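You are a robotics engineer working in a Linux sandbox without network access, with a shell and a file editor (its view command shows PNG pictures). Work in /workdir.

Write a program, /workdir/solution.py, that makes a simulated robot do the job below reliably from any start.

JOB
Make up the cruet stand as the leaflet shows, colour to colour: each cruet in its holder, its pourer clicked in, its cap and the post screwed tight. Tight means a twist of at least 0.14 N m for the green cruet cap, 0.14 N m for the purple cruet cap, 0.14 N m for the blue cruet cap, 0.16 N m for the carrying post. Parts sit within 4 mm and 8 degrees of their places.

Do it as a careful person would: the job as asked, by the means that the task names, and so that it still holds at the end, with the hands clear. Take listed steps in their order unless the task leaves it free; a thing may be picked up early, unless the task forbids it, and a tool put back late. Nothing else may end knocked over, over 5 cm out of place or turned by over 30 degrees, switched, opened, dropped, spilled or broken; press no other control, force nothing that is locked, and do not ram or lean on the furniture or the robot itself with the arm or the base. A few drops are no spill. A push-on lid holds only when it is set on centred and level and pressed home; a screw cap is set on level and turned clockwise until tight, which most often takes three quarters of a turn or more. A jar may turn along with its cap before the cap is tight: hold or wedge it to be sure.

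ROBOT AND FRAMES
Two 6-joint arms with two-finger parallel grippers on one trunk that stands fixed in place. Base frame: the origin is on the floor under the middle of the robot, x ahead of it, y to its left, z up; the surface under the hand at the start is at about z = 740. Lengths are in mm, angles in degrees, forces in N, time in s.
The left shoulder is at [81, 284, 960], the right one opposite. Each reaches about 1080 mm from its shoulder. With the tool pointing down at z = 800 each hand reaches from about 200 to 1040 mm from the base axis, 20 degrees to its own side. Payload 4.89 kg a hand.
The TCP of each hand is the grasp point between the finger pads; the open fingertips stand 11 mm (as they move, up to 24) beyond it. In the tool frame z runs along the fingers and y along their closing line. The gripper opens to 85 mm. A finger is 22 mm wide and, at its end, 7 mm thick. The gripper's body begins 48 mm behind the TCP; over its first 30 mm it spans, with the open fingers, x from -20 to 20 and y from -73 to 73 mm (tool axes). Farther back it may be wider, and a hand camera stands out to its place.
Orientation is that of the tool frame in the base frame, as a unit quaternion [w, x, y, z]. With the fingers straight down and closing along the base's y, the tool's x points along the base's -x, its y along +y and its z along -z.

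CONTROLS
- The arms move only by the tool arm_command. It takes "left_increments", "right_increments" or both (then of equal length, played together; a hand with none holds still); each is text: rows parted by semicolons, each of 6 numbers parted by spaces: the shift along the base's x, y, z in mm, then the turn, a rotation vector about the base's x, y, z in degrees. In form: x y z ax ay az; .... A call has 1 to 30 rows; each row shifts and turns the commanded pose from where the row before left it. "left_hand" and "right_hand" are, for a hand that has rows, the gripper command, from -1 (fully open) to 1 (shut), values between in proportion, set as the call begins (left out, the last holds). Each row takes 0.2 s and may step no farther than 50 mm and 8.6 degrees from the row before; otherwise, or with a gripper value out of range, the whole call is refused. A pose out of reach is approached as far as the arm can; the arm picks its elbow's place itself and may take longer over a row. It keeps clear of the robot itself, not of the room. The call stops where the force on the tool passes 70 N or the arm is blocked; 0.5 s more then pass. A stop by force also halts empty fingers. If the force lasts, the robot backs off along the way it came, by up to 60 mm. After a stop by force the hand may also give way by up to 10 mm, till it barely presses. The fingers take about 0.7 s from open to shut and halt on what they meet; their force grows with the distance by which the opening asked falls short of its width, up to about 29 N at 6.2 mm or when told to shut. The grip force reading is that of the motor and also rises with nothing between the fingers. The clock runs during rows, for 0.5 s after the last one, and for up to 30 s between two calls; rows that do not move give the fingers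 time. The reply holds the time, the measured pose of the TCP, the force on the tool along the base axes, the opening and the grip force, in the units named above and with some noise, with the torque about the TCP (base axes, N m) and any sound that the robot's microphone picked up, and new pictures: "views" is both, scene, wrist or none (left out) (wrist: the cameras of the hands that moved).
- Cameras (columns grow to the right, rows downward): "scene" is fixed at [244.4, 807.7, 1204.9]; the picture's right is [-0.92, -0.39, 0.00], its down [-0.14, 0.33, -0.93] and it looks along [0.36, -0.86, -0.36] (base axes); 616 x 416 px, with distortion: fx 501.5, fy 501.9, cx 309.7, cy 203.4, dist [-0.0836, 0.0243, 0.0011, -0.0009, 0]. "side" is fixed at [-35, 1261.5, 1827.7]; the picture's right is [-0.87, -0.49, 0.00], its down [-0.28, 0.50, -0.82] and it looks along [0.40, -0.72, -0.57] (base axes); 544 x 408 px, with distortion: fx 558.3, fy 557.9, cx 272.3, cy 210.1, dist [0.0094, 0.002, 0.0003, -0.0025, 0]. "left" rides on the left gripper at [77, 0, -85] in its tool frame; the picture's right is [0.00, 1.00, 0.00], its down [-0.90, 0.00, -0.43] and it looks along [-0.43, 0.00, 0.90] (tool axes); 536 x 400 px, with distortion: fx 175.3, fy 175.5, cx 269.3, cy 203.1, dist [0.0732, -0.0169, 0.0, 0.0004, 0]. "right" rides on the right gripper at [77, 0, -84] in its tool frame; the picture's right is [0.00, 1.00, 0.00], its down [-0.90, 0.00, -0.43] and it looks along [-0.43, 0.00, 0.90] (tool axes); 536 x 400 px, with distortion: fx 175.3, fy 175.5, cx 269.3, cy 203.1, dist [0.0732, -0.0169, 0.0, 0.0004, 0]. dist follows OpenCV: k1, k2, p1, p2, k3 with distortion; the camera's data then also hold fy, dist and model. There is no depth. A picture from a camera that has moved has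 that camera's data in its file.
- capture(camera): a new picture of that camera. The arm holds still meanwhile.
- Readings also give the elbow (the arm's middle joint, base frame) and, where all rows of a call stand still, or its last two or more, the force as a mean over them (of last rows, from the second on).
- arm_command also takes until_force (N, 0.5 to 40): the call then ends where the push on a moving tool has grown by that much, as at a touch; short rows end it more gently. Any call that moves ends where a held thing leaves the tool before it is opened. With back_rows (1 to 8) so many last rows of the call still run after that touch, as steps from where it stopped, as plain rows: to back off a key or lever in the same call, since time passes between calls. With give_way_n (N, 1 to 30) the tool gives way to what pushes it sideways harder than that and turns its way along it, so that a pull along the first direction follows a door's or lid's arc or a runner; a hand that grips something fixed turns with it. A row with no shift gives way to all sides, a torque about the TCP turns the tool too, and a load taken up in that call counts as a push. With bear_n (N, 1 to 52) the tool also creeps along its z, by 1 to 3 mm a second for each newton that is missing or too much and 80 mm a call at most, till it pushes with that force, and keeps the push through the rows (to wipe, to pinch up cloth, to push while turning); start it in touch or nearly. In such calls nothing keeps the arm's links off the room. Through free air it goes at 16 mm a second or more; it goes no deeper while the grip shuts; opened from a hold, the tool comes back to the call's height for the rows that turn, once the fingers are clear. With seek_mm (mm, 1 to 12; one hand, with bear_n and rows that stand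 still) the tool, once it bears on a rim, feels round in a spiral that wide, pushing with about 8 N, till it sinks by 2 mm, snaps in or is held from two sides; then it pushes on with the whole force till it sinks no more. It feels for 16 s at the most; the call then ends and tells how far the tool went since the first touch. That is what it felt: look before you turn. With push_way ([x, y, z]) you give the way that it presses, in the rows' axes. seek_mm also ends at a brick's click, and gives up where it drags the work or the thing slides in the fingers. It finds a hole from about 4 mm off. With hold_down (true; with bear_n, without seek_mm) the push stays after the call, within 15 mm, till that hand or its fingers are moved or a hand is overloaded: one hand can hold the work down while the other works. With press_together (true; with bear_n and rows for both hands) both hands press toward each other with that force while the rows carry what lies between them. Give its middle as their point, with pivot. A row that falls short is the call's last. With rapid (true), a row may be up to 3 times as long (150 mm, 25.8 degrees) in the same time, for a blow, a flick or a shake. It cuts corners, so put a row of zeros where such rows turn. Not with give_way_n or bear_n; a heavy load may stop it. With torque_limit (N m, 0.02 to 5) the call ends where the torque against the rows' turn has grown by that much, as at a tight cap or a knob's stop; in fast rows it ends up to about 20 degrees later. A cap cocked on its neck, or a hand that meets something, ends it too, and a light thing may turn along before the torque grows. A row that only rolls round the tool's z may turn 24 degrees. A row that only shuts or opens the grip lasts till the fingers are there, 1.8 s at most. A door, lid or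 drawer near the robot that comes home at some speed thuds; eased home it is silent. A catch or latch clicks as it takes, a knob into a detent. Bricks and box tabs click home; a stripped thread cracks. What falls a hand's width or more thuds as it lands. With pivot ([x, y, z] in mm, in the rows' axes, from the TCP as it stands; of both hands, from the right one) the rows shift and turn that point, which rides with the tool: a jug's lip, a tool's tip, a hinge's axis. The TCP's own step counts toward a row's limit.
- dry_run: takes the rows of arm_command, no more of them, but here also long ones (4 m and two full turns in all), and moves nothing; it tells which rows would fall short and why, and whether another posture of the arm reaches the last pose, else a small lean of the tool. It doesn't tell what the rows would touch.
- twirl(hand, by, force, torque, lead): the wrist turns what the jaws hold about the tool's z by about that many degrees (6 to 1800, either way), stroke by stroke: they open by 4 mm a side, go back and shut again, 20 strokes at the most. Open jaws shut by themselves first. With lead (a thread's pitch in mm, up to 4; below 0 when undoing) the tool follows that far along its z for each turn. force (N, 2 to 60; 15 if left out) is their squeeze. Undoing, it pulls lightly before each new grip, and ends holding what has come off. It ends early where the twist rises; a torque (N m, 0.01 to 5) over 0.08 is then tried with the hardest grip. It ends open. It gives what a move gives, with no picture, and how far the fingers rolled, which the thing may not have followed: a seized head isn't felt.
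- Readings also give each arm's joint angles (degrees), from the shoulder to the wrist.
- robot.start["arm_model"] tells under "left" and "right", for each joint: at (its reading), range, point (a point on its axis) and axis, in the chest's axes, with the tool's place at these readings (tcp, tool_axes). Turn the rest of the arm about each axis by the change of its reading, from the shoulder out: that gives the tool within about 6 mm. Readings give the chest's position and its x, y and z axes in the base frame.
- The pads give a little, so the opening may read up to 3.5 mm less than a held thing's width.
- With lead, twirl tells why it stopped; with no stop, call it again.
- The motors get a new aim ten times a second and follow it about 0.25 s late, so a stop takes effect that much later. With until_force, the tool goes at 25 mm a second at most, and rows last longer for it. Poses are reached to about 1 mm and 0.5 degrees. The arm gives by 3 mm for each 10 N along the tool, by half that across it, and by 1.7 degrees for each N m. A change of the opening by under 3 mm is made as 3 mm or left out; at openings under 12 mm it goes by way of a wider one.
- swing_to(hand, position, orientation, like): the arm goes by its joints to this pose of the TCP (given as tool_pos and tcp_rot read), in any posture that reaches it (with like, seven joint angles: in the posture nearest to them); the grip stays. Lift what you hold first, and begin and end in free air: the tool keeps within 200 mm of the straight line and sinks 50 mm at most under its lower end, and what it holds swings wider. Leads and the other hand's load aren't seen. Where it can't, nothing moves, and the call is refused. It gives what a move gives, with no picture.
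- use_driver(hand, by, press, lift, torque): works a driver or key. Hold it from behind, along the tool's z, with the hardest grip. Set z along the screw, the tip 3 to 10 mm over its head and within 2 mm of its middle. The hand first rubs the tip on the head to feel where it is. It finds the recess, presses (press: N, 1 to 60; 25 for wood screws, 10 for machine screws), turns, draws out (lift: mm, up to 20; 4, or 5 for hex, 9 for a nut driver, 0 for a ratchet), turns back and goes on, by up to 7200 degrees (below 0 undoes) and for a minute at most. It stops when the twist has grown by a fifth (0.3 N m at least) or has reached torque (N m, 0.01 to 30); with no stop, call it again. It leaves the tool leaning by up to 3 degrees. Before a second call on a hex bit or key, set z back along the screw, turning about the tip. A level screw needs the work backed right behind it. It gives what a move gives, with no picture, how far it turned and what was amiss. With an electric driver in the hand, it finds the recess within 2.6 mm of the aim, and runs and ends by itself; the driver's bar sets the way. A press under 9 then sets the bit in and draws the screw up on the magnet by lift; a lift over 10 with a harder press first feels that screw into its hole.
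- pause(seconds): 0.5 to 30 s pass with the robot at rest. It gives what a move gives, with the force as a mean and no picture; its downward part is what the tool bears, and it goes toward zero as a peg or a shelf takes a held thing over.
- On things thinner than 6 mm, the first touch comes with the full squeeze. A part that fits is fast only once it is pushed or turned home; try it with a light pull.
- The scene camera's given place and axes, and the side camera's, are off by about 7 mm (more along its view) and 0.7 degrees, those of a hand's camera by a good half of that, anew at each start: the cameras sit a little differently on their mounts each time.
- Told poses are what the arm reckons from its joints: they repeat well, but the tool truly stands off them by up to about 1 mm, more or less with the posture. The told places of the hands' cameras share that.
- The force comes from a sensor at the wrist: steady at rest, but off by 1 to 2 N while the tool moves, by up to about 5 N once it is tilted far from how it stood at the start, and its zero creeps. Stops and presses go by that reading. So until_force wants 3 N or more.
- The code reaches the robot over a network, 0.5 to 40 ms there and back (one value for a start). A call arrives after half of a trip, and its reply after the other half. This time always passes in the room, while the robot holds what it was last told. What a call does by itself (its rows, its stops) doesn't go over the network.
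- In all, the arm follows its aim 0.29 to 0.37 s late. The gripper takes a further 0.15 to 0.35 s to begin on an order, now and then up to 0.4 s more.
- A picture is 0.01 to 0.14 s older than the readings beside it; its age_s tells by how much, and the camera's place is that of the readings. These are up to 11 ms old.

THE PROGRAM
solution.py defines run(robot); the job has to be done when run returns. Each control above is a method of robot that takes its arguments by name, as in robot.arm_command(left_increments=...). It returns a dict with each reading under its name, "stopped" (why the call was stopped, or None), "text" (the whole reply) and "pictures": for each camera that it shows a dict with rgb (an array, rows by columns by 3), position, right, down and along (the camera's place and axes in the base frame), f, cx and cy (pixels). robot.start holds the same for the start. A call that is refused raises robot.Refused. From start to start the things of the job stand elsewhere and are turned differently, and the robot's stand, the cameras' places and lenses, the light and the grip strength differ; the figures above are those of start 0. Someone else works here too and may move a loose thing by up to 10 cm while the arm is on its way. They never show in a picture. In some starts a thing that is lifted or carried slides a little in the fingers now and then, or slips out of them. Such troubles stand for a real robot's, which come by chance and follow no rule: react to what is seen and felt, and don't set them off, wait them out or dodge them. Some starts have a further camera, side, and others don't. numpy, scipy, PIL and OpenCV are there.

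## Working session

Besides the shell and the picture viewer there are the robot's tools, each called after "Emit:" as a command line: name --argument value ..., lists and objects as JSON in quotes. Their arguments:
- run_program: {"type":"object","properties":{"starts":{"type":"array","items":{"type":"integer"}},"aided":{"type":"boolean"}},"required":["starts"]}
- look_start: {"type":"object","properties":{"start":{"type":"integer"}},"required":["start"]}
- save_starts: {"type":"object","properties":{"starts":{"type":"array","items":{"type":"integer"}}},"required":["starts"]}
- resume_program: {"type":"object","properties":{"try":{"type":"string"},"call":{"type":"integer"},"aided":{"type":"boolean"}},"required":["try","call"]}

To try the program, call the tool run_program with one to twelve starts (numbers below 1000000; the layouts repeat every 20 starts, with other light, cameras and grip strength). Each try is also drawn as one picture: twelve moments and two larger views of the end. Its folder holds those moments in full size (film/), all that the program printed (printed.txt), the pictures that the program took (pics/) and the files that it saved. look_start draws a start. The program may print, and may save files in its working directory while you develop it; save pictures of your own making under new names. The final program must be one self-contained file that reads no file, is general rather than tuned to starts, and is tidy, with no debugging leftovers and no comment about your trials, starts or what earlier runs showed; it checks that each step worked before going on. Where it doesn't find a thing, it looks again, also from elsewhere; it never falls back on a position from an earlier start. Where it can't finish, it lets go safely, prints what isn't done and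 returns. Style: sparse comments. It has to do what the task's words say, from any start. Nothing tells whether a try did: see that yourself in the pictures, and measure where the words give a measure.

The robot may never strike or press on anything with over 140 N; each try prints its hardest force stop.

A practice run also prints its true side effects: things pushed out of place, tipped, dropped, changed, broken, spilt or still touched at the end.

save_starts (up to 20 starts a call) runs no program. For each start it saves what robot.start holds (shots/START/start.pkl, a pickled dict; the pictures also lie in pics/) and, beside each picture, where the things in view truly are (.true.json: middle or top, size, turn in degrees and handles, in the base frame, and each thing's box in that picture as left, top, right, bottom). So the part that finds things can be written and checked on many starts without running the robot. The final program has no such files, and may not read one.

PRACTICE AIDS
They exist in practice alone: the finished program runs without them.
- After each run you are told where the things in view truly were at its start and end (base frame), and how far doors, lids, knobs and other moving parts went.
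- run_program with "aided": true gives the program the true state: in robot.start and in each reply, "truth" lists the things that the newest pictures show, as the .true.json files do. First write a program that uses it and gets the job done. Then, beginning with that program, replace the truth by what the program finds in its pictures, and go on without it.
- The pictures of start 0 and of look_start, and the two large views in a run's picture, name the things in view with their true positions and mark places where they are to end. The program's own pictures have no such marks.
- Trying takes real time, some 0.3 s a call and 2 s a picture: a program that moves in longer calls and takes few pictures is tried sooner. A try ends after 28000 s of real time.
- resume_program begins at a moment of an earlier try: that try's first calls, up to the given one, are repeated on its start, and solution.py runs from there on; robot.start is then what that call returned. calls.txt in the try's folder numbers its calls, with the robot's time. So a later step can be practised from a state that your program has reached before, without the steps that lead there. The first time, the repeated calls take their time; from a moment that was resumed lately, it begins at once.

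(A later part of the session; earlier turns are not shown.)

```bash
cd /workdir && sed -n 1,400p p2.py
```

```text
# ---------------------------------------------------------------- the arms

def attitude(yaw, tilt=0):
    """Fingers down, then leant forward by tilt and turned by yaw."""
    return turn(yaw) @ spin([0, -tilt, 0]) @ np.diag([-1.0, 1.0, -1.0])


class Arm:
    def __init__(self, robot, side):
        self.robot, self.side, self.inward = robot, side, 1 if side == "right" else -1
        self.model = model = {key: np.array(value) for key, value in robot.start["arm_model"][side].items()}
        points, axes = model["point"], model["axis"]
        self.shoulder = points[0] + robot.start["chest position"]
        self.span = sum(length(np.cross(points[3] - points[i], axes[1])) for i in (1, 4)) - 3
        self.side_offset = (points[5] - points[0]) @ axes[1]
        self.wrist_offset = abs((model["tcp"] - points[5]) @ axes[5])
        self.tool_length = length(np.cross(model["tcp"] - points[5], axes[5]))
        self.camera, self.sounds = None, ""
        self.load, self.load_width, self.load_pos, self.load_rot = None, 0.0, np.zeros(3), np.eye(3)
        self.load_bias = np.zeros(3)  # how far off the camera sees the load right after it is taken
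        self.read(robot.start)
        self.first_yaw = bearing(self.rot[:, 1]) - 90
        self.accept()

    def read(self, reply):
        self.pos, quaternion, self.force, self.moment, self.opening, self.joints = (
            np.array(reply[f"{self.side}_{name}"], float)
            for name in ("tool_pos", "tcp_rot", "force", "moment", "gripper_width", "joint angles"))
        self.rot = Rotation.from_quat(np.roll(quaternion, -1)).as_matrix()
        self.sounds += " ".join(line for line in reply["text"].splitlines() if line.startswith("heard"))
        if self.load:
            self.load.pos, self.load.rot = self.pos + self.rot @ self.load_pos, self.rot @ self.load_rot
        return reply

    def accept(self):
        """Take the measured pose as the commanded one."""
        wound = self.first_yaw + (self.joints - self.model["at"]) @ self.model["axis"][:, 2]
        self.yaw = wound + wrap(bearing(self.rot[:, 1]) - 90 - wound)
        ahead, _, up = self.rot[:, 2] @ turn(self.yaw)
        self.aim, self.aim_rot, self.tilt = self.pos, self.rot, bearing([-up, ahead])

    def ceiling(self, pos, rot):
        """The greatest height that the TCP reaches above pos."""
        out = length((pos - self.tool_length * rot[:, 2] - self.shoulder)[:2])
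        out = np.sqrt(max(out ** 2 - self.side_offset ** 2, 0)) - self.wrist_offset
        spare = self.span ** 2 - out ** 2
        return self.shoulder[2] + self.tool_length * rot[2, 2] + np.sign(spare) * np.sqrt(abs(spare))

    def play(self, rows, opening=None, **options):
        """Runs the rows; False if a force stopped them."""
        if opening is not None:
            options[self.side + "_hand"] = float(np.clip(1 - opening / 42.5, -1, 1))
        for first in range(0, len(rows), 30):
            options[self.side + "_increments"] = ";".join(
                " ".join(f"{value:.3f}" for value in row) for row in rows[first:first + 30])
            stopped = self.read(self.robot.arm_command(**options))["stopped"]
            if stopped:
                self.accept()
            if self.load and self.opening < self.load_width - 4:
                self.slipped()
            if stopped:
                return False
        return True

    def slipped(self):
        """The fingers have closed further: the load is gone, or hangs by a narrower piece."""
        part, self.load = self.load, None
        self.wait()
        if self.opening < 3:
            part.fall()
            raise Trouble(f"the {part.name} left the fingers")
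        tips = self.pos + fingertip(self.opening) * self.rot[:, 2]
        part.pos = part.pos - (part.top - tips[2]) * UP
        self.hold(part)
        raise Trouble(f"the {part.name} slid down in the fingers")

    def follow(self, poses, step=35, opening=None, **options):
        rows = []
        for pos, yaw, tilt in poses:
            count = int(max(length(pos - self.aim) / step, np.hypot(yaw - self.yaw, tilt - self.tilt) / 7)) + 1
            for share in np.arange(1, count + 1) / count:
                rot = attitude(self.yaw + (yaw - self.yaw) * share, self.tilt + (tilt - self.tilt) * share)
                rows.append(np.r_[(pos - self.aim) / count,
                                  Rotation.from_matrix(rot @ self.aim_rot.T).as_rotvec(degrees=True)])
                self.aim_rot = rot
            self.aim, self.yaw, self.tilt = np.array(pos, float), yaw, tilt
        return self.play(rows + [np.zeros(6)], opening, **options)

    def move(self, poses, step=35, opening=None):
        """A move through free air, checked at its end."""
        for _ in range(3):
            if not self.follow(poses, step, opening):
                raise Trouble(f"the {self.side} arm was stopped on its way")
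            poses = poses[-1:]
            if length(self.pos - poses[0][0]) < 2.5:
                return
            self.wait()
            self.accept()
        if length(self.pos - poses[0][0]) > 6:
            raise Trouble(f"the {self.side} arm did not arrive")

    def shift(self, pos, step=35, opening=None):
        self.move([(pos, self.yaw, self.tilt)], step, opening)

    def feel(self, pos, force, step=3):
        """Go toward pos until a touch; True if there was one."""
        return not self.follow([(pos, self.yaw, self.tilt)], step, until_force=force)

    def lower(self, pos):
        """Go down gently, in case something has been put in the way."""
        if length(pos - self.aim) > 1 and self.feel(pos, 8, 10):
            raise Trouble(f"the {self.side} hand met something on its way down")

    def wait(self):
        self.play([np.zeros(6)] * 3)

    def grip(self, opening):
        self.load = None
        self.play([np.zeros(6)], opening)

    def hold(self, thing):
        self.load, self.load_width = thing, float(self.opening)
        self.load_pos, self.load_rot = (thing.pos - self.pos) @ self.rot, self.rot.T @ thing.rot

    def upright_tilt(self):
        """The hand's tilt at which its load is upright."""
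        return bearing(-self.load_rot[[2, 0], 2])

    def twirl(self, **options):
        """Returns how far the fingers rolled, and whether the twist stopped them."""
        reply = self.read(self.robot.twirl(hand=self.side, **options))
        self.accept()
        return reply["fingers rolled"], "twist" in (reply["stopped"] or "")

    def look(self):
        picture = self.robot.capture(camera=self.side)["pictures"][self.side]
        self.camera = self.camera or Camera(picture["rgb"])
        hand = [box @ self.rot.T + self.pos for box in hand_boxes(self.opening)[:-1]]
        return Shot(picture, self.camera, hand, self.load)

    def boxes(self, rot, opening=None):
        """The hand and its load about the TCP, in base axes."""
        boxes = hand_boxes(self.opening if opening is None else opening)
        if self.load:
            boxes += [box @ self.load_rot.T + self.load_pos for box in self.load.shape.boxes]
        return np.array(boxes) @ rot.T


# ---------------------------------------------------------------- the job

class Part(Thing):
    """A thing to be fitted at seat, a point in the frame of its base."""

    def __init__(self, name, shape, base, seat, depth, grip, waist, yaw=0, proud=0.0, pitch=0.0):
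        super().__init__(name, shape)
        self.base, self.seat, self.yaw, self.pitch = base, np.array(seat, float), yaw, pitch
        self.depth = depth  # how far it goes in past the rim of its seat
        self.proud = proud  # how far it then stands above its seat until pressed or screwed home
        self.grip = grip  # height of the TCP on it when it stands
        self.waist = waist  # where along its axis it is taken when it lies
        self.fast = False  # it has been pressed or turned on its seat, and must not be pulled
        self.turned, self.failed_grasps = 0.0, []

    @property
    def place(self):
        return self.base.world(self.seat)

    @property
    def seated(self):
        off = self.pos - self.place
        return length(off[:2]) < 6 and (self.fast or off[2] < self.proud + self.depth / 2)

    def fall(self):
        """Look for it next on what was under it."""
        self.pos = self.place if length((self.pos - self.place)[:2]) < 8 else np.r_[self.pos[:2], TABLE + 2]


class Job:
    MARGIN = 12
    SAG = 14  # further room under a load, which may slide in the fingers
    MOST_TILT = 55
    TORQUE = 0.22
    BOWS = (0, 0.1, -0.1, 0.2, -0.2, 0.35, -0.35, 0.5, -0.5)  # how far a way may curve aside, for its length
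    VIEWS = (((500, 260, 320, 0, 15), (560, 130, 290, 0, 10)), ((600, 330, 270, 0, 0), (640, 60, 270, 0, 0)),
             ((460, 380, 250, 30, 10), (420, 100, 250, 0, 20)), ((720, 300, 270, 60, 0), (700, 100, 270, -60, 0)))

    def __init__(self, robot):
        self.arms = [Arm(robot, "left"), Arm(robot, "right")]
        self.stand = Thing("stand", stand_shape())
        self.trays = [Thing("orange tray", tray_shape("orange", 14)), Thing("cream tray", tray_shape("cream", 24))]
        self.stand_seen_by, self.views = None, cycle(self.VIEWS)
        self.cruets, self.pourers, self.caps, self.mounted = [], [], [], []
        for colour, yaw in HOLDER_BEARINGS.items():
            holder = turn(yaw) @ [HOLDER_RADIUS, 0, STAND_DECK]
            cruet = Part(f"{colour} cruet", cruet_shape(colour), self.stand, holder,
                         depth=19, grip=78, waist=55, yaw=yaw)
            pourer = Part(f"{colour} pourer", pourer_shape(colour), cruet, 104 * UP,
                          depth=9, grip=34, waist=13.2, proud=1)
            cap = Part(f"{colour} cap", cap_shape(colour), pourer, -5.7 * UP,
                       depth=17, grip=40, waist=22, proud=5.4, pitch=3)
            self.cruets.append(cruet)
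            self.pourers.append(pourer)
            self.caps.append(cap)
        self.post = Part("post", post_shape(), self.stand, STAND_DECK * UP,
                         depth=15, grip=182, waist=168, proud=5.3, pitch=1.3)
        self.parts = [*self.cruets, self.post, *self.caps, *self.pourers]

    def others(self, *but):
        """All things whose place is known, apart from those given and those in a hand."""
        but += tuple(arm.load for arm in self.arms)
        return [thing for thing in (self.stand, *self.parts, *self.trays) if thing.pos is not None and thing not in but]

    def obstacles(self, *but):
        return np.vstack([np.empty((0, 3))] + [thing.world(thing.shape.cloud) for thing in self.others(*but)])

    # ------------------------------------------------------------ getting about

    def floor(self, arm, cloud, pos, yaw, tilt, opening):
        """The least height at which the hand and its load clear all that is under them."""
        boxes = arm.boxes(attitude(0, tilt), opening)
        low, high = boxes.min(1)[:, None] - self.MARGIN, boxes.max(1)[:, None] + self.MARGIN
        points = (cloud - pos * [1, 1, 0]) @ turn(yaw)
        points = points[(np.abs(points[:, :2]) < np.abs(boxes[..., :2]).max() + self.MARGIN).all(1)]
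        under = ((points[:, :2] > low[..., :2]) & (points[:, :2] < high[..., :2])).all(2)
        return (np.where(under, points[:, 2], 0).max(1, initial=TABLE + 24) - low[:, 0, 2]).max()

    def travel(self, arm, goal, yaw=0, tilt=0, opening=None):
        """Go round or over everything to the goal, or to the lowest clear place above it."""
        cloud, start, goal = self.obstacles(), arm.aim, np.array(goal, float)
        widest, sag = max(arm.opening, opening or 0), self.SAG if arm.load else 0
        distance = length((goal - start)[:2])
        count = int(max(distance / 16, np.hypot(yaw - arm.yaw, tilt - arm.tilt) / 6.5)) + 2
        shares = np.linspace(0, 1, count)
        yaws, tilts = arm.yaw + (yaw - arm.yaw) * shares, arm.tilt + (tilt - arm.tilt) * shares
        routes = []
        for bow in self.BOWS if arm.load and distance > 100 else (0,):
            way = start + np.c_[shares, bow * np.sin(np.pi * shares)] @ [goal - start, np.cross(UP, goal - start)]
            floors = np.array([self.floor(arm, cloud, *pose, widest) for pose in zip(way, yaws, tilts)])
            ceilings = np.array([arm.ceiling(p, attitude(y, t)) for p, y, t in zip(way, yaws, tilts)])
            needed = np.array([floors[max(i - 2, 0):i + 3].max() for i in range(count)]) + sag
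            needed = np.maximum(needed, way[:, 2] if arm.load else max(start[2], goal[2]))
            needed = np.minimum(np.maximum.accumulate(needed), np.maximum.accumulate(needed[::-1])[::-1])
            way[:, 2] = np.minimum(needed, ceilings)
            short = max((floors - ceilings).max(), 0)
            routes.append((20 * short + way[:, 2].max() + abs(bow) * distance / 3, short, way, floors[-1] + sag))
        _, short, way, lowest = min(routes, key=lambda route: route[0])
        if short > self.MARGIN / 2:
            raise Trouble(f"no clear way within reach of the {arm.side} arm")
        if way[0, 2] > start[2] + 5:
            arm.shift(way[0], 25)
        poses = list(zip(way, yaws, tilts))
        arm.move(poses[1:] if arm.load else poses[2:-1:2] + poses[-1:], opening=opening)
        if way[-1, 2] > max(goal[2], lowest) + 3:
            arm.lower(np.r_[goal[:2], max(goal[2], lowest)])

    def park(self, arm):
        spot = np.array([430, -380 * arm.inward, TABLE + 310])
        if length(arm.pos - spot) > 20:
            self.travel(arm, spot)

    def arm_for(self, part):
        """The arm that best reaches both the part and its seat; the other one is sent aside."""
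        def ease(arm):
            reach = min(arm.ceiling(part.middle, attitude(0)), arm.ceiling(part.place, attitude(0)) + 100, TABLE + 340)
            return reach - arm.inward * part.middle[1] / 20
        worse, better = sorted(self.arms, key=ease)
        self.park(worse)
        return better

    # ------------------------------------------------------------ finding things

    def spot(self, thing, template, least, thorough=False):
        quality, guess = search(thing, template, self.others(thing), thorough)
        if quality > least:
            self.relocate(thing, guess)
        return quality > least

    def relocate(self, thing, to):
        """Give a thing a new pose, and with it all that is mounted on it."""
        rot = to.rot @ thing.rot.T
        for part in self.mounted:
            if part.base is thing:
                moved = copy(part)
                moved.pos, moved.rot = to.pos + rot @ (part.pos - thing.pos), rot @ part.rot
                self.relocate(part, moved)
        thing.pos, thing.rot = to.pos, to.rot

    def refit(self, thing, shots, give, reaches=(5, 3, 2)):
        """A copy of the thing fitted anew near where it is thought to be, and the quality of that fit."""
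        body = [thing, *self.mounted] if thing is self.stand else [thing]
        guesses = [copy(member) for member in body]
        return guesses[0], fit(guesses, shots, self.others(*body), give, reaches)

    def refine(self, thing, shots, give, least=0.38):
        """Correct a thing's pose; False if the pictures don't show it there."""
        guess, quality = self.refit(thing, shots, give)
        if quality > least:
            self.relocate(thing, guess)
        return quality > least

    def stayed(self, thing, shots, slack):
        """Whether the pictures show the thing where it is thought to be."""
        guess, quality = self.refit(thing, shots, (2, 2, thing.shape.loose, 0, 0, bool(thing.shape.period)), (3, 2))
        return quality > 0.35 and length(guess.pos - thing.pos) < slack

    def overview(self):
        """Pictures of the whole table from both hands, from other places each time."""
        shots, views = [], next(self.views)
        for arm, other in (self.arms, self.arms[::-1]):
            self.park(other)
            for x, y, z, yaw, tilt in views:
                self.travel(arm, [x, -y * arm.inward, TABLE + z], yaw * arm.inward, tilt, 70)
                shots.append(arm.look())
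        return shots

    def survey(self, things, shots, least=0.35):
        template = Template(shots, (620, 0), (340, 600), 4)
        for thing in things:
            self.spot(thing, template, least)

    def find(self, things, shots=()):
        """Look for those things whose place is not known, in more and more pictures; True if all are found."""
        for least in (0.35, 0.3, 0.25, 0.2):
            missing = [thing for thing in things if thing.pos is None]
            if missing:
                shots = [*shots, *self.overview()]
                self.survey(missing, shots, least)
        return all(thing.pos is not None for thing in things)

    def peer(self, arm, thing, opening=None, all_round=False):
        """Close pictures of a thing: aslant, perhaps also from either side, and at last from above it."""
        top, shots = np.r_[thing.middle[:2], thing.top], []
        views = [(0, -50 * np.sign(top[1] - self.stand.pos[1]))] + [(80, 0), (-80, 0)] * all_round
        for yaw, aside in views:
            self.travel(arm, top + turn(yaw) @ [-15, aside, 55], yaw, 20, opening)
            shots.append(arm.look())
        self.travel(arm, top + 45 * UP, opening=opening)
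        return shots + [arm.look()]

    def locate(self, part, unsure):
        """Go to a part and measure it closely; returns the arm and its pictures."""
        misses = 0
        for _ in range(7):
            if not self.find([part]):
                raise Trouble(f"the {part.name} is nowhere to be seen")
            arm, expected, axis = self.arm_for(part), part.middle, part.rot[:, 2]
            if self.stand_seen_by is not arm:
                self.measure_stand(arm)
            shots = self.peer(arm, part, min(part.shape.width + 24, 70), unsure)
            template = Template(shots, expected, (150, 150), 2.5)
            if self.spot(part, template, 0.35 if unsure and part in self.cruets else 0.45, unsure):
                if part in self.caps and mouth_up(part, shots) > 0.05 * axis @ part.rot[:, 2]:
                    part.pos, part.rot = part.at(part.shape.height), part.rot @ spin([0, 180, 0])
                if length(part.middle - expected) < 25 and (unsure or axis @ part.rot[:, 2] > 0.9):
                    self.check_neighbours(part, template)
                    return arm, shots
            elif unsure:
                misses += 1
                part.pos = part.pos if misses % 2 else None
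            unsure = True
        raise Trouble(f"the {part.name} can't be made out")

    def check_neighbours(self, part, template):
        for other in self.others(part, self.stand, *self.mounted):
            give = (2, 2, other.shape.loose, 0, 0, bool(other.shape.period))
            if gap([part.middle], other.boxes) < 130 and not self.refine(other, template.shots, give, 0.3):
                self.spot(other, template, 0.7 if other.shape.loose else 0.45)

    def measure_stand(self, arm):
        """Measure the stand anew, looking for it if it has been moved."""
        for offsets in (((-60, 50), (-40, -50)), ((-130, 60), (-130, -60)), ((-30, 110), (-30, -110))):
            shots = []
            for offset in offsets:
                self.travel(arm, self.stand.pos + [*offset, 215])
                shots.append(arm.look())
            if (self.refine(self.stand, shots, (3, 3, 0, 0, 0, 2))
                    or self.spot(self.stand, Template(shots, self.stand.pos, (150, 150), 3), 0.35)):
                self.stand_seen_by = arm
                return
        raise Trouble("the stand can't be made out")

    def calibrate(self):
        """Find everything, and learn on the stand how each hand's camera really sits."""
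        shots = self.overview()
        self.survey([self.stand, *self.cruets, self.post], shots)
        if not self.find([self.stand], shots):
            raise Trouble("the stand is nowhere to be seen")
        for arm, other in (self.arms[::-1], self.arms):
            self.park(other)
            for _ in range(3):
                views = []
                for out, height, yaw, tilt in ((0, 250, 0, 0), (20, 150, 75, 0), (20, 150, -75, 0), (-70, 140, 0, 25)):
                    self.travel(arm, self.stand.pos + turn(yaw) @ [out, 0, height], yaw, tilt, 85)
                    views.append(arm.look())
                arm.camera.error, guess = np.zeros(6), copy(self.stand)
                fit([guess], views, [], (10, 10, 3, 0, 0, 5), (8, 5, 3, 2, 2), camera=arm.camera)
                if all(fit([copy(guess)], [view], [], np.zeros(6), (2,)) > 0.4 for view in views):
                    self.relocate(self.stand, guess)
```

```bash
cd /workdir && sed -n 400,740p p2.py
```

```text
                    self.relocate(self.stand, guess)
                    self.stand_seen_by = arm
                    shots += [views[0], views[3]]
                    break
                arm.camera.error = np.zeros(6)
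                self.measure_stand(arm)
            else:
                raise Trouble(f"the {arm.side} camera could not be calibrated")
        self.survey(self.parts, shots)
        self.survey(self.trays, shots, 0.25)
        self.find(self.parts, shots)

    # ------------------------------------------------------------ taking and putting down

    def grasps(self, part, slant=0):
        """Ways to take a part: TCP, yaw, tilt, the width between the pads, and how much it is liked."""
        shape, grasps, heading = part.shape, [], bearing(part.rot[:, 2])
        cloud, waist = part.world(shape.cloud), part.at(part.waist)
        if part.lean < 45:
            if part.lean > 8:
                yaws = heading + np.array([0, 180])
            else:
                yaws = bearing(part.rot[:, 0]) + np.arange(0, 360, 90) if shape.period else np.arange(-90, 91, 15)
            return [(part.at(part.grip), yaw, 0, max(np.ptp(cloud @ turn(yaw)[:, 1]), shape.width), -abs(yaw) / 40)
                    for yaw in wrap(yaws) if abs(yaw) < 135]
        bite = min(shape.width / 2 - (7 if slant else 3.5), 10)
        slides = [0] if slant else [0, -4, 4, -7, 7] + [-15, 15, -25, 25] * bool(shape.period)
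        for skew in [180] if slant else range(0, 360, 15 if shape.stubby else 180):
            yaw = wrap(heading + skew)
            sideways, across, along = attitude(yaw, slant).T
            extent = (cloud - waist) @ across
            width = max(np.ptp(extent), shape.width)
            pos = waist + (extent.min() + extent.max()) / 2 * across + (bite - fingertip(width)) * along
            liking = -abs(yaw) / 60 - 2 * bool(skew % 180) - 3 * bool(skew % 90)
            grasps += [(pos + slide * sideways, yaw, slant, width, liking - abs(slide) * 6 / shape.width)
                       for slide in slides if abs(yaw) < 135]
        return grasps

    def clearest(self, part, grasps):
        """The grasp, and the spare opening, that leave the closing fingers most room and haven't failed before."""
        cloud = self.obstacles(part)
        cloud = cloud[np.linalg.norm(cloud - part.middle, axis=1) < 260]

        def merit(choice):
            (pos, yaw, tilt, width, liking), spare = choice
            boxes = hand_boxes(width + spare)
            boxes[0][[0, 1, 4, 5], 1] *= -1
            room = gap((cloud - pos) @ attitude(yaw, tilt), boxes)
            failures = sum(length(pos - at) < 6 and abs(wrap(yaw - way, 180)) < 10 and abs(spare - extra) < 6
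                           for at, way, extra in part.failed_grasps)
            return 2 * min(room, 4) + min(room, 9) / 3 + liking + spare / 4 - 4 * failures
        return max(((grasp, spare) for grasp in grasps for spare in (8, 13, 20)), key=merit)

    def take(self, arm, part, shots, grasps):
        (pos, yaw, tilt, width, _), spare = self.clearest(part, grasps)
        along = attitude(yaw, tilt)[:, 2]
        above = pos + along * (part.top + 40 - pos[2]) / along[2]
        self.travel(arm, above, yaw, tilt, width + spare)
        self.expect(part, arm.look(), 7)
        part.failed_grasps.append((pos, yaw, spare))
        arm.lower(above)
        if arm.feel(pos, 4, 5):
            if length(arm.pos - pos) > 5:
                raise Trouble(f"the fingers met something at the {part.name}")
            arm.shift(arm.pos + 1.5 * UP)
        shot = arm.look()
        self.expect(part, shot, 5)
        self.refine(part, shots + [shot], (1, 1, 1, 0, 0, 0))
        arm.grip(0)
        if not part.shape.width - 3.5 < arm.opening < width + 3.5:
            arm.grip(width + spare)
            raise Trouble(f"the fingers did not close on the {part.name}")
        part.failed_grasps.clear()
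        across = attitude(yaw, tilt)[:, 1]
        part.pos = part.pos - across * ((part.middle - arm.pos) @ across)
        if part.shape.period and arm.opening < part.shape.width + 3:
            part.rot = part.rot @ turn(wrap(bearing(across @ part.rot), part.shape.period))
        arm.hold(part)
        arm.load_rot = attitude(yaw, tilt).T @ part.rot
        arm.load_bias = np.zeros(3)
        arm.load_bias = self.sight_load(arm, arm.look(), (1, 1, 2, 0, 0, 0), (3, 2))[1]

    def expect(self, part, shot, slack):
        """Make sure that a part is still where it was, as far as other things let the picture show it."""
        cover = [box for other in self.others(part) for box in other.boxes]
        covered = hidden(part.world(part.shape.cloud), shot.pose()[0], cover).mean()
        if covered < 0.5 and not self.stayed(part, [shot], slack):
            raise Trouble(f"the {part.name} is no longer where it was")

    def sight_load(self, arm, shot, give, reaches):
        """How well the load fits the picture, and its shift in the tool frame and its attitude there."""
        part, shot = arm.load, copy(shot)
        guess, shot.load = copy(part), []
        guess.pos = part.pos + arm.rot @ arm.load_bias
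        quality = fit([guess], [shot], [], give, reaches, axes=arm.rot)
        return quality, (guess.at(part.waist) - part.at(part.waist)) @ arm.rot - arm.load_bias, guess.rot

    def check_load(self, arm, shot):
        """See whether the load has slid or swung in the fingers, and allow for that."""
        part = arm.load
        slide = np.r_[np.abs(arm.rot[2]).round(1) * 5, 0, 0, 0]
        sights = [self.sight_load(arm, shot, give, reaches) for give, reaches in
                  ((slide, (3, 2)), (slide, (8, 5, 3, 2)), ((3, 0, 5, 0, 6, 0), (8, 5, 3, 2)))]
        quality, shift, rot = sights[np.argmax([sight[0] - 0.12 * rank for rank, sight in enumerate(sights)])]
        if quality > 0.4:
            sag = np.minimum(arm.rot @ shift, [np.inf, np.inf, 0])
            part.pos, part.rot = part.at(part.waist) + sag - part.waist * rot[:, 2], rot
            arm.hold(part)

    def setting(self, arm, place, yaws):
        """The hand's pose that stands its load on the place, at the best of the yaws."""
        tilt, cloud = arm.upright_tilt(), self.obstacles()
        if abs(tilt) > self.MOST_TILT:
            raise Trouble(f"the {arm.load.name} hangs askew")

        def pose(yaw):
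            return place - attitude(yaw, tilt) @ arm.load_pos, yaw, tilt

        def merit(yaw):
            hand = np.array(hand_boxes(arm.opening + 14)) @ attitude(yaw, tilt).T + pose(yaw)[0]
            return min(gap(cloud, hand), 12) - abs(yaw) / 30 - abs(yaw - arm.yaw) / 60
        return pose(max((yaw for yaw in yaws if abs(yaw) <= 135), key=merit))

    def free_spot(self, arm, *but):
        """A place on the table before the stand with room for a leaning hand on either side."""
        cloud = self.obstacles(*but)
        wish = np.array([max(self.stand.pos[0] - 210, 410), -150 * arm.inward, self.stand.pos[2]])
        spots = [wish + [x, y, 0] for x in (0, -30, -60, 30) for y in (0, 40, -40, 90, 140) if wish[0] + x > 395]
        room = block((-45, 45), (-130, 130), (-5, 200))
        return max(spots, key=lambda spot: min(gap(cloud, room + spot), 25) - length(spot - wish) / 10)

    def put_aside(self, arm, swivel=0, swing=0):
        """Turn and lean the hand by these angles, lower its load onto a free spot, let go and draw back."""
        part, yaw, tilt = arm.load, arm.yaw + swivel, arm.tilt + swing
        points = (part.shape.cloud @ arm.load_rot.T + arm.load_pos) @ attitude(yaw, tilt).T
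        waist = attitude(yaw, tilt) @ (arm.load_pos + arm.load_rot[:, 2] * part.waist)
        pos = self.free_spot(arm) - [*waist[:2], points[:, 2].min()]
        self.travel(arm, pos, yaw, tilt)
        if not arm.feel(pos + 8 * UP, 6, 10) and not arm.feel(pos - 60 * UP, 3, 2.5):
            raise Trouble(f"the {part.name} met no table")
        arm.grip(arm.opening + 16)
        part.pos = part.pos + (TABLE - part.bottom) * UP
        arm.shift(arm.pos - 45 * arm.rot[:, 2], 12)

    def stand_up(self, arm, part, shots):
        """One step toward standing a fallen part up: lay it out on a free spot, or from there swing it upward."""
        heading = -90 * arm.inward
        if part.lean > 160:
            part.pos, part.rot = part.middle + part.shape.height / 2 * UP, turn(heading) @ spin([0, 179, 0])
        askew = wrap(heading - bearing(part.rot[:, 2]))
        if abs(askew) > 30 or length((part.at(part.waist) - self.free_spot(arm, part))[:2]) > 45:
            grasps = [(*grasp, liking - 6 * (abs(wrap(grasp[1] + askew)) > 135)) for *grasp, liking in self.grasps(part)]
            self.take(arm, part, shots, grasps)
            self.put_aside(arm, np.clip(wrap(arm.yaw + askew), -135, 135) - arm.yaw)
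        else:
            self.take(arm, part, shots, self.grasps(part, 40))
            arm.shift(arm.aim + (part.waist + 25) * UP, 15)
            self.check_load(arm, arm.look())
            self.put_aside(arm, -heading - arm.yaw, max(arm.upright_tilt(), -self.MOST_TILT) - arm.tilt)

    def free_hands(self):
        """Draw back from whatever the hands were at, and put down what they hold."""
        for arm in self.arms:
            for _ in range(3):
                try:
                    if arm.pos[2] < TABLE + 240:
                        arm.follow([(arm.aim - 25 * arm.rot[:, 2] + 5 * UP, arm.yaw, arm.tilt)], 8)
                    if arm.load:
                        self.put_aside(arm)
                    break
                except Trouble as trouble:
                    report(trouble)
            else:
                raise Trouble(f"the {arm.side} hand could not be freed")

    # ------------------------------------------------------------ fitting

    def aim(self, arm, part):
        """Bring the part over its seat, measure both, and return the hand's pose with the part resting on it."""
        def target():
            holder = bearing(part.base.rot[:, 0]) + part.yaw
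            yaws = wrap(holder + np.arange(0, 360, 90)) if part.shape.period else [arm.yaw, *range(-90, 91, 30)]
            return self.setting(arm, part.place + part.proud * UP, yaws)

        for attempt in range(4):
            if attempt > 1 or self.stand_seen_by is not arm:
                self.measure_stand(arm)
            pos, yaw, tilt = target()
            self.travel(arm, pos, yaw, tilt)
            shot = arm.look()
            self.check_load(arm, shot)
            better = target()
            if not self.stayed(self.stand, [shot], 3):
                self.stand_seen_by = None
            elif length(better[0] - pos) < 6 and np.hypot(better[1] - yaw, better[2] - tilt) < 4:
                return better
        raise Trouble(f"the {part.name} could not be brought over its seat")

    def insert(self, arm, part):
        """Lower the part into its seat; if it lands on the rim, feel round for the way in."""
        for radius, count in ((0, 1), (2.2, 6), (4.4, 8)):
            pos, yaw, tilt = self.aim(arm, part)
            for angle in np.linspace(0, 360, count, endpoint=False):
                goal = pos + turn(angle) @ [radius, 0, 0]
                arm.move([(np.r_[goal[:2], arm.aim[2]], yaw, tilt)], 5)
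                drift = (arm.pos - arm.aim) * [1, 1, 0]
                if not arm.feel(goal - drift - 16 * UP, 11):
                    raise Trouble(f"the {part.name} met no seat")
                if arm.pos[2] - goal[2] < part.depth / 2:
                    return
                arm.shift(arm.pos + 8 * UP, 8)
        raise Trouble(f"the {part.name} does not go in")

    def click(self, arm, part):
        """Press a pourer home, with the fingers shut on its spout and their tips on its collar."""
        collar = np.r_[part.pos[:2], part.place[2] + part.proud + 17.5 + fingertip(14)]
        if arm.load:
            arm.grip(40)
        self.travel(arm, collar, arm.yaw, 0, 14)
        unloaded = arm.force[2]
        if not arm.feel(collar - 8 * UP, 4) or abs(arm.pos[2] - collar[2]) > 5:
            raise Trouble(f"the {part.name} is not in the neck")
        touch, part.fast = arm.pos, True
        arm.grip(0)
        for _ in range(15):
            clicked = "snap" in arm.sounds or arm.force[2] - unloaded > 50
            if clicked or not arm.follow([(arm.aim - 3 * UP, arm.yaw, 0)]):
                break
        arm.follow([(touch, arm.yaw, 0)], 10)
        arm.grip(30)
        if not clicked:
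            raise Trouble(f"the {part.name} did not click")

    def screw(self, arm, part):
        """Turn a cap or the post down until it is tight, then measure its twist."""
        home, free = part.place + (part.grip + part.proud) * UP, part.shape.width + 16
        if not arm.load:
            self.travel(arm, part.at(part.grip), opening=free)
            arm.lower(part.at(part.grip))
        elif abs(arm.tilt) > 2 or length(arm.pos - home) > 3:
            arm.grip(free)
            arm.move([(home, arm.yaw, 0)], 8)
        arm.load, part.fast, thread = None, True, 360 * part.proud / part.pitch
        for _ in range(int(thread / 360) + 4):
            rolled, stiff = arm.twirl(by=360, force=15, torque=self.TORQUE, lead=part.pitch)
            part.turned += rolled
            if stiff and part.turned < thread / 3:
                arm.twirl(by=-part.turned - 180, force=30, lead=-part.pitch)
                arm.grip(free)
                part.turned = 0
                raise Trouble(f"the {part.name} jammed on its thread")
            if stiff and self.twist(arm, free) > self.TORQUE - 0.03:
                return
        part.fast = stiff
        raise Trouble(f"the {part.name} did not come tight")

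    def twist(self, arm, opening):
        """The twist, in N m, that the thing between the fingers stands."""
        arm.grip(0)
        arm.wait()
        rest, twist = arm.moment[2], 0
        for _ in range(30):
            arm.follow([(arm.aim, arm.yaw - 0.5, 0)])
            twist = arm.moment[2] - rest
            if twist > self.TORQUE - 0.03:
                break
        arm.grip(opening)
        return twist

    def confirm(self, arm, part):
        """See that the part sits on its seat."""
        part.pos, part.rot = part.place, part.base.rot @ turn(part.yaw)
        shots = self.peer(arm, part)
        seen = self.refine(part, shots, (2, 2, 3, 0, 0, 3 * bool(part.shape.period)))
        if not seen or length(part.pos - part.place) > 4:
            self.measure_stand(arm)
            raise Trouble(f"the {part.name} is not seen on its seat")
        part.pos[2] = part.place[2]

    def advance(self, part, unsure):
        """Take the next step with a part; True once it is mounted."""
        arm, shots = self.locate(part, unsure)
        if part.lean > 45:
            self.stand_up(arm, part, shots)
            return False
        arm.sounds = ""
        if not part.seated:
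            self.take(arm, part, shots, self.grasps(part))
            part.fast, part.turned = False, 0
            self.insert(arm, part)
        if part.pitch:
            self.screw(arm, part)
        elif part.proud:
            self.click(arm, part)
        elif arm.load:
            arm.grip(part.shape.width + 15)
        self.confirm(arm, part)
        return True

    def mount(self, part):
        unsure = False
        for _ in range(12):
            try:
                if self.advance(part, unsure):
                    self.mounted.append(part)
                    return
                unsure = False
            except Trouble as trouble:
                report(trouble)
                unsure = True
                self.free_hands()

    def assemble(self):
        self.calibrate()
        for cruet in sorted(self.cruets, key=lambda part: self.arms[0].ceiling(part.place, attitude(0))):
            self.mount(cruet)
        for part in [*sorted(self.pourers, key=lambda part: part.lean), *self.caps, self.post]:
            if part.base in (self.stand, *self.mounted):
                self.mount(part)


def report(trouble):
    print(f"Trouble: {trouble}.")


def run(robot):
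    job = Job(robot)
    try:
        job.assemble()
    except (Trouble, robot.Refused) as trouble:
        print(f"Giving up: {trouble}")
    for arm in job.arms:
        try:
            if arm.load:
                job.put_aside(arm)
            job.park(arm)
        except (Trouble, robot.Refused) as trouble:
            print(trouble)
    missing = [part.name for part in job.parts if part not in job.mounted]
    print("Not done: " + ", ".join(missing) if missing else "The cruet stand is made up.")
```

```bash
cd /workdir && cat dbg.py; cat v/inj1.py; ls runs/021_start276
```

```text
# ======== development hooks
import pickle as _pk, time as _tm, traceback as _tb, os as _os
np.set_printoptions(precision=1, suppress=True, linewidth=200)
_T = {}; _N = [0]; _S = dict(t=0, job=None, save=SAVE if 'SAVE' in globals() else False)
_NAMES = {'blue cruet': 'vinegar cruet', 'green cruet': 'light soy cruet', 'purple cruet': 'dark soy cruet', 'stand': 'cruet stand', 'post': 'carrying post'}
def _tn(n): return _NAMES.get(n, n.replace(' cap', ' cruet cap'))
_LOG = open('log.txt', 'w'); _CALLS = open('calls.pkl', 'wb')
def _p(*a):
    print('%6.1f' % _S['t'], *a, file=_LOG, flush=True)
def _err(t):
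    r = _T.get(_tn(t.name))
    if r is None or t.pos is None: return '?'
    return '%s tilt %d/%d' % (t.middle - r['centre'], t.lean, r['tilt'])
class _Rob:
    def __init__(s, r): s._r = r; s.start = r.start; s.Refused = r.Refused; s.n = 0
    def __getattr__(s, k):
        f = getattr(s._r, k)
        def g(**a):
            rep = f(**a); s.n += 1; _S['t'] = rep.get('time_s', _S['t']); _S['n'] = s.n
            for t in rep.get('truth') or []:
                o = _T.get(t['name']); held = [_tn(x.load.name) for x in _S['job'].arms if x.load]
                if o and t['name'] not in held and (length(np.subtract(o['centre'], t['centre'])) > 4 or abs(o['tilt'] - t['tilt']) > 3): _p('   TRUTH', t['name'], o['centre'], '->', t['centre'], t['tilt'])
                _T[t['name']] = t
            for l in rep['text'].splitlines():
                if l.startswith('heard'): _p('   ', l)
            if rep.get('stopped') and 'as much as was asked' not in rep['stopped']: _p('    stopped:', rep['stopped'][:150])
            if k != 'capture': _pk.dump((s.n, k, a, {x: y for x, y in rep.items() if x not in ('pictures', 'truth', 'text')}, {x.side: (x.aim, x.yaw, x.tilt) for x in _S['job'].arms}), _CALLS); _CALLS.flush()
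            if k == 'capture': _S['pic'] = dict(rep['pictures'][a['camera']], truth=rep.get('truth'))
            return rep
        return g
def _wrap(cls, name, after=None, before=None):
    f = getattr(cls, name)
    def g(self, *a, **k):
        if before: before(self, *a, **k)
        r = f(self, *a, **k)
        if after: after(r, self, *a, **k)
        return r
    setattr(cls, name, g)
def _look(shot, arm):
    _N[0] += 1; shot.n = _N[0]
    if _S['save']:
        d = _S['pic']; d['hand'] = (arm.pos, arm.rot, float(arm.opening)); d['cam'] = (arm.camera.white, arm.camera.error); d['side'] = arm.side
        d['world'] = {t.name: (t.pos, t.rot) for t in [_S['job'].stand, *_S['job'].parts, *_S['job'].trays]}; d['load'] = arm.load and arm.load.name
        d['rgb'] = cv2.imencode('.png', d['rgb'])[1]; _pk.dump(d, open('s%03d.pkl' % _N[0], 'wb'))
_wrap(Arm, 'look', _look)
_fit0, _search0 = fit, search
def fit(things, shots, others, give, *a, **k):
    m0, r0 = things[0].middle, things[0].rot; q = _fit0(things, shots, others, give, *a, **k)
    if not _S.get('in'):
        ax = k.get('axes', np.eye(3))
        _p('      fit%s' % ('-held' if 'axes' in k else ''), things[0].name, [s.n for s in shots], 'q %.2f' % q, 'moved', (things[0].middle - m0) @ ax, 'rot', Rotation.from_matrix(things[0].rot @ r0.T).as_rotvec(degrees=True) @ ax, 'err', _err(things[0]))
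    return q
def search(thing, template, others, thorough=False):
    _S['in'] = 1; t0 = _tm.process_time(); r = _search0(thing, template, others, thorough); _S['in'] = 0
    _p('    search', thing.name, [s.n for s in template.shots], 'q %.2f' % r[0], 'err', _err(r[1]), 'cpu %.1f' % (_tm.process_time() - t0))
    return r
_mouth0 = mouth_up
def mouth_up(cap, shots):
    r = _mouth0(cap, shots); _p('    mouth', cap.name, '%.2f' % r); return r
_wrap(Job, 'mount', before=lambda j, p: _p('MOUNT', p.name, 'call', _S.get('n')))
_wrap(Job, 'take', lambda r, j, a, p, *_: _p('  took', p.name, a.side, 'yaw %.0f tilt %.0f w %.1f' % (a.yaw, a.tilt, a.opening), 'load', a.load_pos, 'call', _S['n']))
def report(t): _p('TROUBLE', t, 'call', _S['n']); print(t)
_wrap(Job, 'twist', lambda r, j, a, p: _p('  twist %.2f' % r, a.pos))
_wrap(Job, 'aim', lambda r, j, a, p: _p('  aim', r[0], 'yaw %.0f tilt %.0f' % r[1:], 'load err', _err(p), 'base err', _err(p.base)))
_wrap(Job, 'click', lambda r, j, a, p: _p('  clicked at %.0f N' % _S.pop('fmax', 0)), lambda *a: _S.pop('fmax', 0))
_wrap(Arm, 'feel', lambda r, a, pos, f, *_: (r or f < 8) and _p('  feel', r, 'at', a.pos, 'from goal', a.pos - pos, 'F', a.force))
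_wrap(Arm, 'twirl', lambda r, a, **k: _p('  twirl', a.pos, 'yaw %.0f' % a.yaw, r))
_wrap(Arm, 'read', lambda r, a, rep: _S.update(fmax=max(_S.get('fmax', 0), length(a.force))))
_wrap(Arm, 'follow', lambda r, a, poses, *x, **k: r and length(a.pos - a.aim) > 2.5 and length(a.force) < 6 and _p('    off', a.pos - a.aim, 'at', a.pos))
_wrap(Job, '__init__', lambda r, j, rob: _S.update(job=j))
_run0 = run
def run(robot):
    try: _run0(_Rob(robot))
    finally: _p('END cpu %.0f' % _tm.process_time())

# ======== drop injection
_RNG = [None]; _DROP = {}
_play0 = Arm.play
def _play(self, rows, opening=None, **o):
    n = self.load and self.load.name
    if n in _DROP and not o and opening is None and len(rows) > 2:
        share = _DROP[n]
        lateral = np.abs(np.array(rows)[:, :2]).sum() > 40
        if lateral or share < 0.12:
            del _DROP[n]; k = int(share * len(rows)) if lateral else 0
            _p('DROP', n, 'at row', k, 'of', len(rows))
            part = self.load
            if k > 0: _play0(self, rows[:k])
            rest = list(rows[k:k + 3]); w = float(self.opening); self.load = None
            _play0(self, rest, w + 10); self.accept(); self.load = part
            return _play0(self, [np.zeros(6)], 0)
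    return _play0(self, rows, opening, **o)
Arm.play = _play
def _seed(robot): _RNG[0] = np.random.default_rng(int(abs(sum(robot.start['left_tool_pos']) * 1000 + sum(robot.start['right_tool_pos']) * 10 + robot.start['pictures']['left']['rgb'].astype(int).sum())))
_run1 = run
def run(robot):
    _seed(robot); g = _RNG[0]
    for n in g.choice(['blue cruet', 'green cruet', 'purple cruet'], 2, replace=False): _DROP[str(n)] = g.uniform(0.2, 0.6)
    _DROP['post'] = g.uniform(0.25, 0.55)
    for n in g.choice(['blue', 'green', 'purple'], 2, replace=False): _DROP[str(n) + ' cap'] = g.uniform(0.1, 0.45)
    _DROP[str(g.choice(['blue', 'green', 'purple'])) + ' pourer'] = g.uniform(0.05, 0.45)
    _run1(robot)
calls.pkl
calls.txt
film
film.png
log.txt
pics
printed.txt
s001.pkl
s002.pkl
s003.pkl
s004.pkl
s005.pkl
s006.pkl
s007.pkl
s008.pkl
s009.pkl
s010.pkl
s011.pkl
s012.pkl
s013.pkl
s014.pkl
s015.pkl
s016.pkl
s017.pkl
s018.pkl
s019.pkl
s020.pkl
s021.pkl
s022.pkl
s023.pkl
s024.pkl
s025.pkl
s026.pkl
s027.pkl
s028.pkl
s029.pkl
s030.pkl
s031.pkl
s032.pkl
s033.pkl
s034.pkl
s035.pkl
s036.pkl
s037.pkl
s038.pkl
s039.pkl
s040.pkl
s041.pkl
s042.pkl
s043.pkl
s044.pkl
s045.pkl
s046.pkl
s047.pkl
s048.pkl
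s049.pkl
s050.pkl
s051.pkl
s052.pkl
s053.pkl
s054.pkl
s055.pkl
s056.pkl
s057.pkl
s058.pkl
s059.pkl
s060.pkl
s061.pkl
s062.pkl
s063.pkl
s064.pkl
s065.pkl
s066.pkl
s067.pkl
s068.pkl
s069.pkl
s070.pkl
s071.pkl
s072.pkl
s073.pkl
s074.pkl
s075.pkl
s076.pkl
s077.pkl
s078.pkl
s079.pkl
s080.pkl
s081.pkl
s082.pkl
s083.pkl
s084.pkl
s085.pkl
s086.pkl
s087.pkl
s088.pkl
s089.pkl
s090.pkl
s091.pkl
s092.pkl
s093.pkl
s094.pkl
s095.pkl
s096.pkl
s097.pkl
s098.pkl
s099.pkl
s100.pkl
s101.pkl
s102.pkl
s103.pkl
s104.pkl
s105.pkl
s106.pkl
s107.pkl
s108.pkl
s109.pkl
s110.pkl
s111.pkl
s112.pkl
s113.pkl
s114.pkl
s115.pkl
s116.pkl
s117.pkl
s118.pkl
s119.pkl
s120.pkl
s121.pkl
s122.pkl
s123.pkl
s124.pkl
s125.pkl
s126.pkl
s127.pkl
s128.pkl
s129.pkl
s130.pkl
s131.pkl
s132.pkl
s133.pkl
s134.pkl
s135.pkl
s136.pkl
s137.pkl
s138.pkl
s139.pkl
s140.pkl
s141.pkl
s142.pkl
s143.pkl
s144.pkl
s145.pkl
s146.pkl
s147.pkl
s148.pkl
s149.pkl
s150.pkl
s151.pkl
s152.pkl
s153.pkl
s154.pkl
s155.pkl
s156.pkl
s157.pkl
s158.pkl
s159.pkl
s160.pkl
s161.pkl
s162.pkl
s163.pkl
s164.pkl
s165.pkl
s166.pkl
s167.pkl
s168.pkl
s169.pkl
s170.pkl
s171.pkl
s172.pkl
s173.pkl
s174.pkl
s175.pkl
s176.pkl
s177.pkl
s178.pkl
s179.pkl
s180.pkl
s181.pkl
s182.pkl
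s183.pkl
s184.pkl
s185.pkl
s186.pkl
s187.pkl
s188.pkl
s189.pkl
s190.pkl
s191.pkl
s192.pkl
s193.pkl
s194.pkl
s195.pkl
s196.pkl
s197.pkl
s198.pkl
s199.pkl
s200.pkl
s201.pkl
s202.pkl
s203.pkl
s204.pkl
s205.pkl
s206.pkl
s207.pkl
s208.pkl
s209.pkl
s210.pkl
s211.pkl
s212.pkl
s213.pkl
s214.pkl
solution.py
```

```bash
cd /workdir && for d in runs/021_*; do echo "== $d"; grep -E "MOUNT|TROUBLE|DROP|took|TRUTH" $d/log.txt | cut -c1-130 | awk '{$1=$1};1' | grep -vE "^$" | head -0; grep -E "TROUBLE|DROP" $d/log.txt | cut -c1-100 | awk '{$1=$1};1' | tr '\n' '|' | cut -c1-1200; echo; grep -c "tilt 40" $d/log.txt; tail -1 $d/log.txt; done
```

```text
== runs/021_start260
104.7 DROP blue cruet at row 4 of 15|110.0 TROUBLE the blue cruet left the fingers call 58|273.3 DROP purple cruet at row 8 of 23|279.9 TROUBLE the purple cruet slid down in the fingers call 154|514.9 DROP blue pourer at row 4 of 15|520.1 TROUBLE the blue pourer left the fingers call 312|679.9 DROP blue cap at row 2 of 14|684.7 TROUBLE the blue cap left the fingers call 418|930.5 DROP green cap at row 8 of 20|937.1 TROUBLE the green cap left the fingers call 533|1304.0 DROP post at row 8 of 22|1310.0 TROUBLE the post left the fingers call 693|

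4
1506.5 END cpu 84
== runs/021_start261
139.6 DROP purple cruet at row 13 of 26|147.3 TROUBLE the purple cruet left the fingers call 82|247.1 DROP green cruet at row 5 of 13|253.2 TROUBLE the green cruet left the fingers call 139|543.4 DROP blue pourer at row 5 of 15|548.9 TROUBLE the blue pourer left the fingers call 317|709.9 DROP blue cap at row 5 of 16|715.8 TROUBLE the blue cap left the fingers call 425|968.2 DROP green cap at row 4 of 23|973.7 TROUBLE the green cap left the fingers call 542|1287.7 DROP post at row 8 of 24|1294.0 TROUBLE the post left the fingers call 660|

3
1500.4 END cpu 96
== runs/021_start263
138.4 DROP purple cruet at row 6 of 23|144.4 TROUBLE the purple cruet left the fingers call 81|316.2 DROP green cruet at row 3 of 11|321.8 TROUBLE the green cruet left the fingers call 179|364.6 TROUBLE the green cruet slid down in the fingers call 198|625.4 DROP purple pourer at row 3 of 14|630.6 TROUBLE the purple pourer left the fingers call 346|835.5 DROP blue cap at row 0 of 3|840.5 TROUBLE the blue cap left the fingers call 481|996.0 DROP green cap at row 4 of 22|1001.6 TROUBLE the green cap left the fingers call 543|1322.5 DROP post at row 7 of 22|1328.7 TROUBLE the post left the fingers call 662|

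3
1514.0 END cpu 107
== runs/021_start265
105.5 DROP blue cruet at row 3 of 17|111.3 TROUBLE the blue cruet slid down in the fingers call 58|197.1 DROP purple cruet at row 12 of 26|204.4 TROUBLE the purple cruet left the fingers call 110|476.7 DROP purple pourer at row 4 of 14|482.0 TROUBLE the purple pourer left the fingers call 273|946.2 DROP green cap at row 8 of 21|952.3 TROUBLE the green cap left the fingers call 530|1195.6 DROP purple cap at row 5 of 19|1201.2 TROUBLE the purple cap left the fingers call 645|1362.8 DROP post at row 8 of 26|1368.8 TROUBLE the post left the fingers call 715|

5
1564.2 END cpu 86
== runs/021_start267
99.8 DROP blue cruet at row 7 of 14|105.7 TROUBLE the blue cruet slid down in the fingers call 57|191.5 DROP purple cruet at row 12 of 24|198.6 TROUBLE the purple cruet left the fingers call 110|447.9 DROP blue pourer at row 8 of 20|454.0 TROUBLE the blue pourer left the fingers call 270|705.1 DROP green cap at row 8 of 22|711.2 TROUBLE the green cap left the fingers call 405|987.8 DROP purple cap at row 7 of 19|994.3 TROUBLE the purple cap left the fingers call 539|1173.3 DROP post at row 5 of 23|1179.4 TROUBLE the post left the fingers call 620|

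3
1376.3 END cpu 70
== runs/021_start272
139.3 DROP purple cruet at row 12 of 23|146.6 TROUBLE the purple cruet left the fingers call 82|248.4 DROP green cruet at row 2 of 11|253.6 TROUBLE the green cruet left the fingers call 139|446.0 DROP green pourer at row 0 of 3|450.3 TROUBLE the green pourer left the fingers call 243|703.9 DROP blue cap at row 3 of 16|709.5 TROUBLE the blue cap left the fingers call 415|1053.0 DROP purple cap at row 7 of 22|1059.1 TROUBLE the purple cap left the fingers call 555|1245.8 DROP post at row 8 of 22|1252.5 TROUBLE the post left the fingers call 634|

4
1530.6 END cpu 88
== runs/021_start276
104.2 DROP green cruet at row 9 of 17|110.4 TROUBLE the green cruet slid down in the fingers call 58|113.3 TROUBLE the green cruet slid down in the fingers call 60|191.8 DROP purple cruet at row 6 of 18|197.8 TROUBLE the purple cruet left the fingers call 112|499.3 DROP blue pourer at row 4 of 29|504.8 TROUBLE the blue pourer left the fingers call 307|644.4 DROP blue cap at row 8 of 22|650.6 TROUBLE the blue cap left the fingers call 401|702.2 TROUBLE the fingers met something at the blue cap call 427|729.4 TROUBLE the fingers met something at the blue cap call 441|758.0 TROUBLE the fingers met something at the blue cap call 456|973.8 DROP green cap at row 5 of 18|979.4 TROUBLE the green cap left the fingers call 558|1298.7 DROP post at row 12 of 24|1306.1 TROUBLE the post left the fingers call 679|

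3
1576.2 END cpu 67
== runs/021_start278
105.7 DROP blue cruet at row 7 of 14|111.6 TROUBLE the blue cruet slid down in the fingers call 58|199.8 DROP purple cruet at row 11 of 25|206.4 TROUBLE the purple cruet left the fingers call 113|449.9 DROP blue pourer at row 0 of 3|453.9 TROUBLE the blue pourer left the fingers call 270|706.9 DROP green cap at row 9 of 23|713.3 TROUBLE the green cap left the fingers call 406|948.7 DROP purple cap at row 2 of 20|953.5 TROUBLE the purple cap left the fingers call 517|1126.5 DROP post at row 7 of 22|1132.4 TROUBLE the post left the fingers call 597|

2
1328.6 END cpu 66
```

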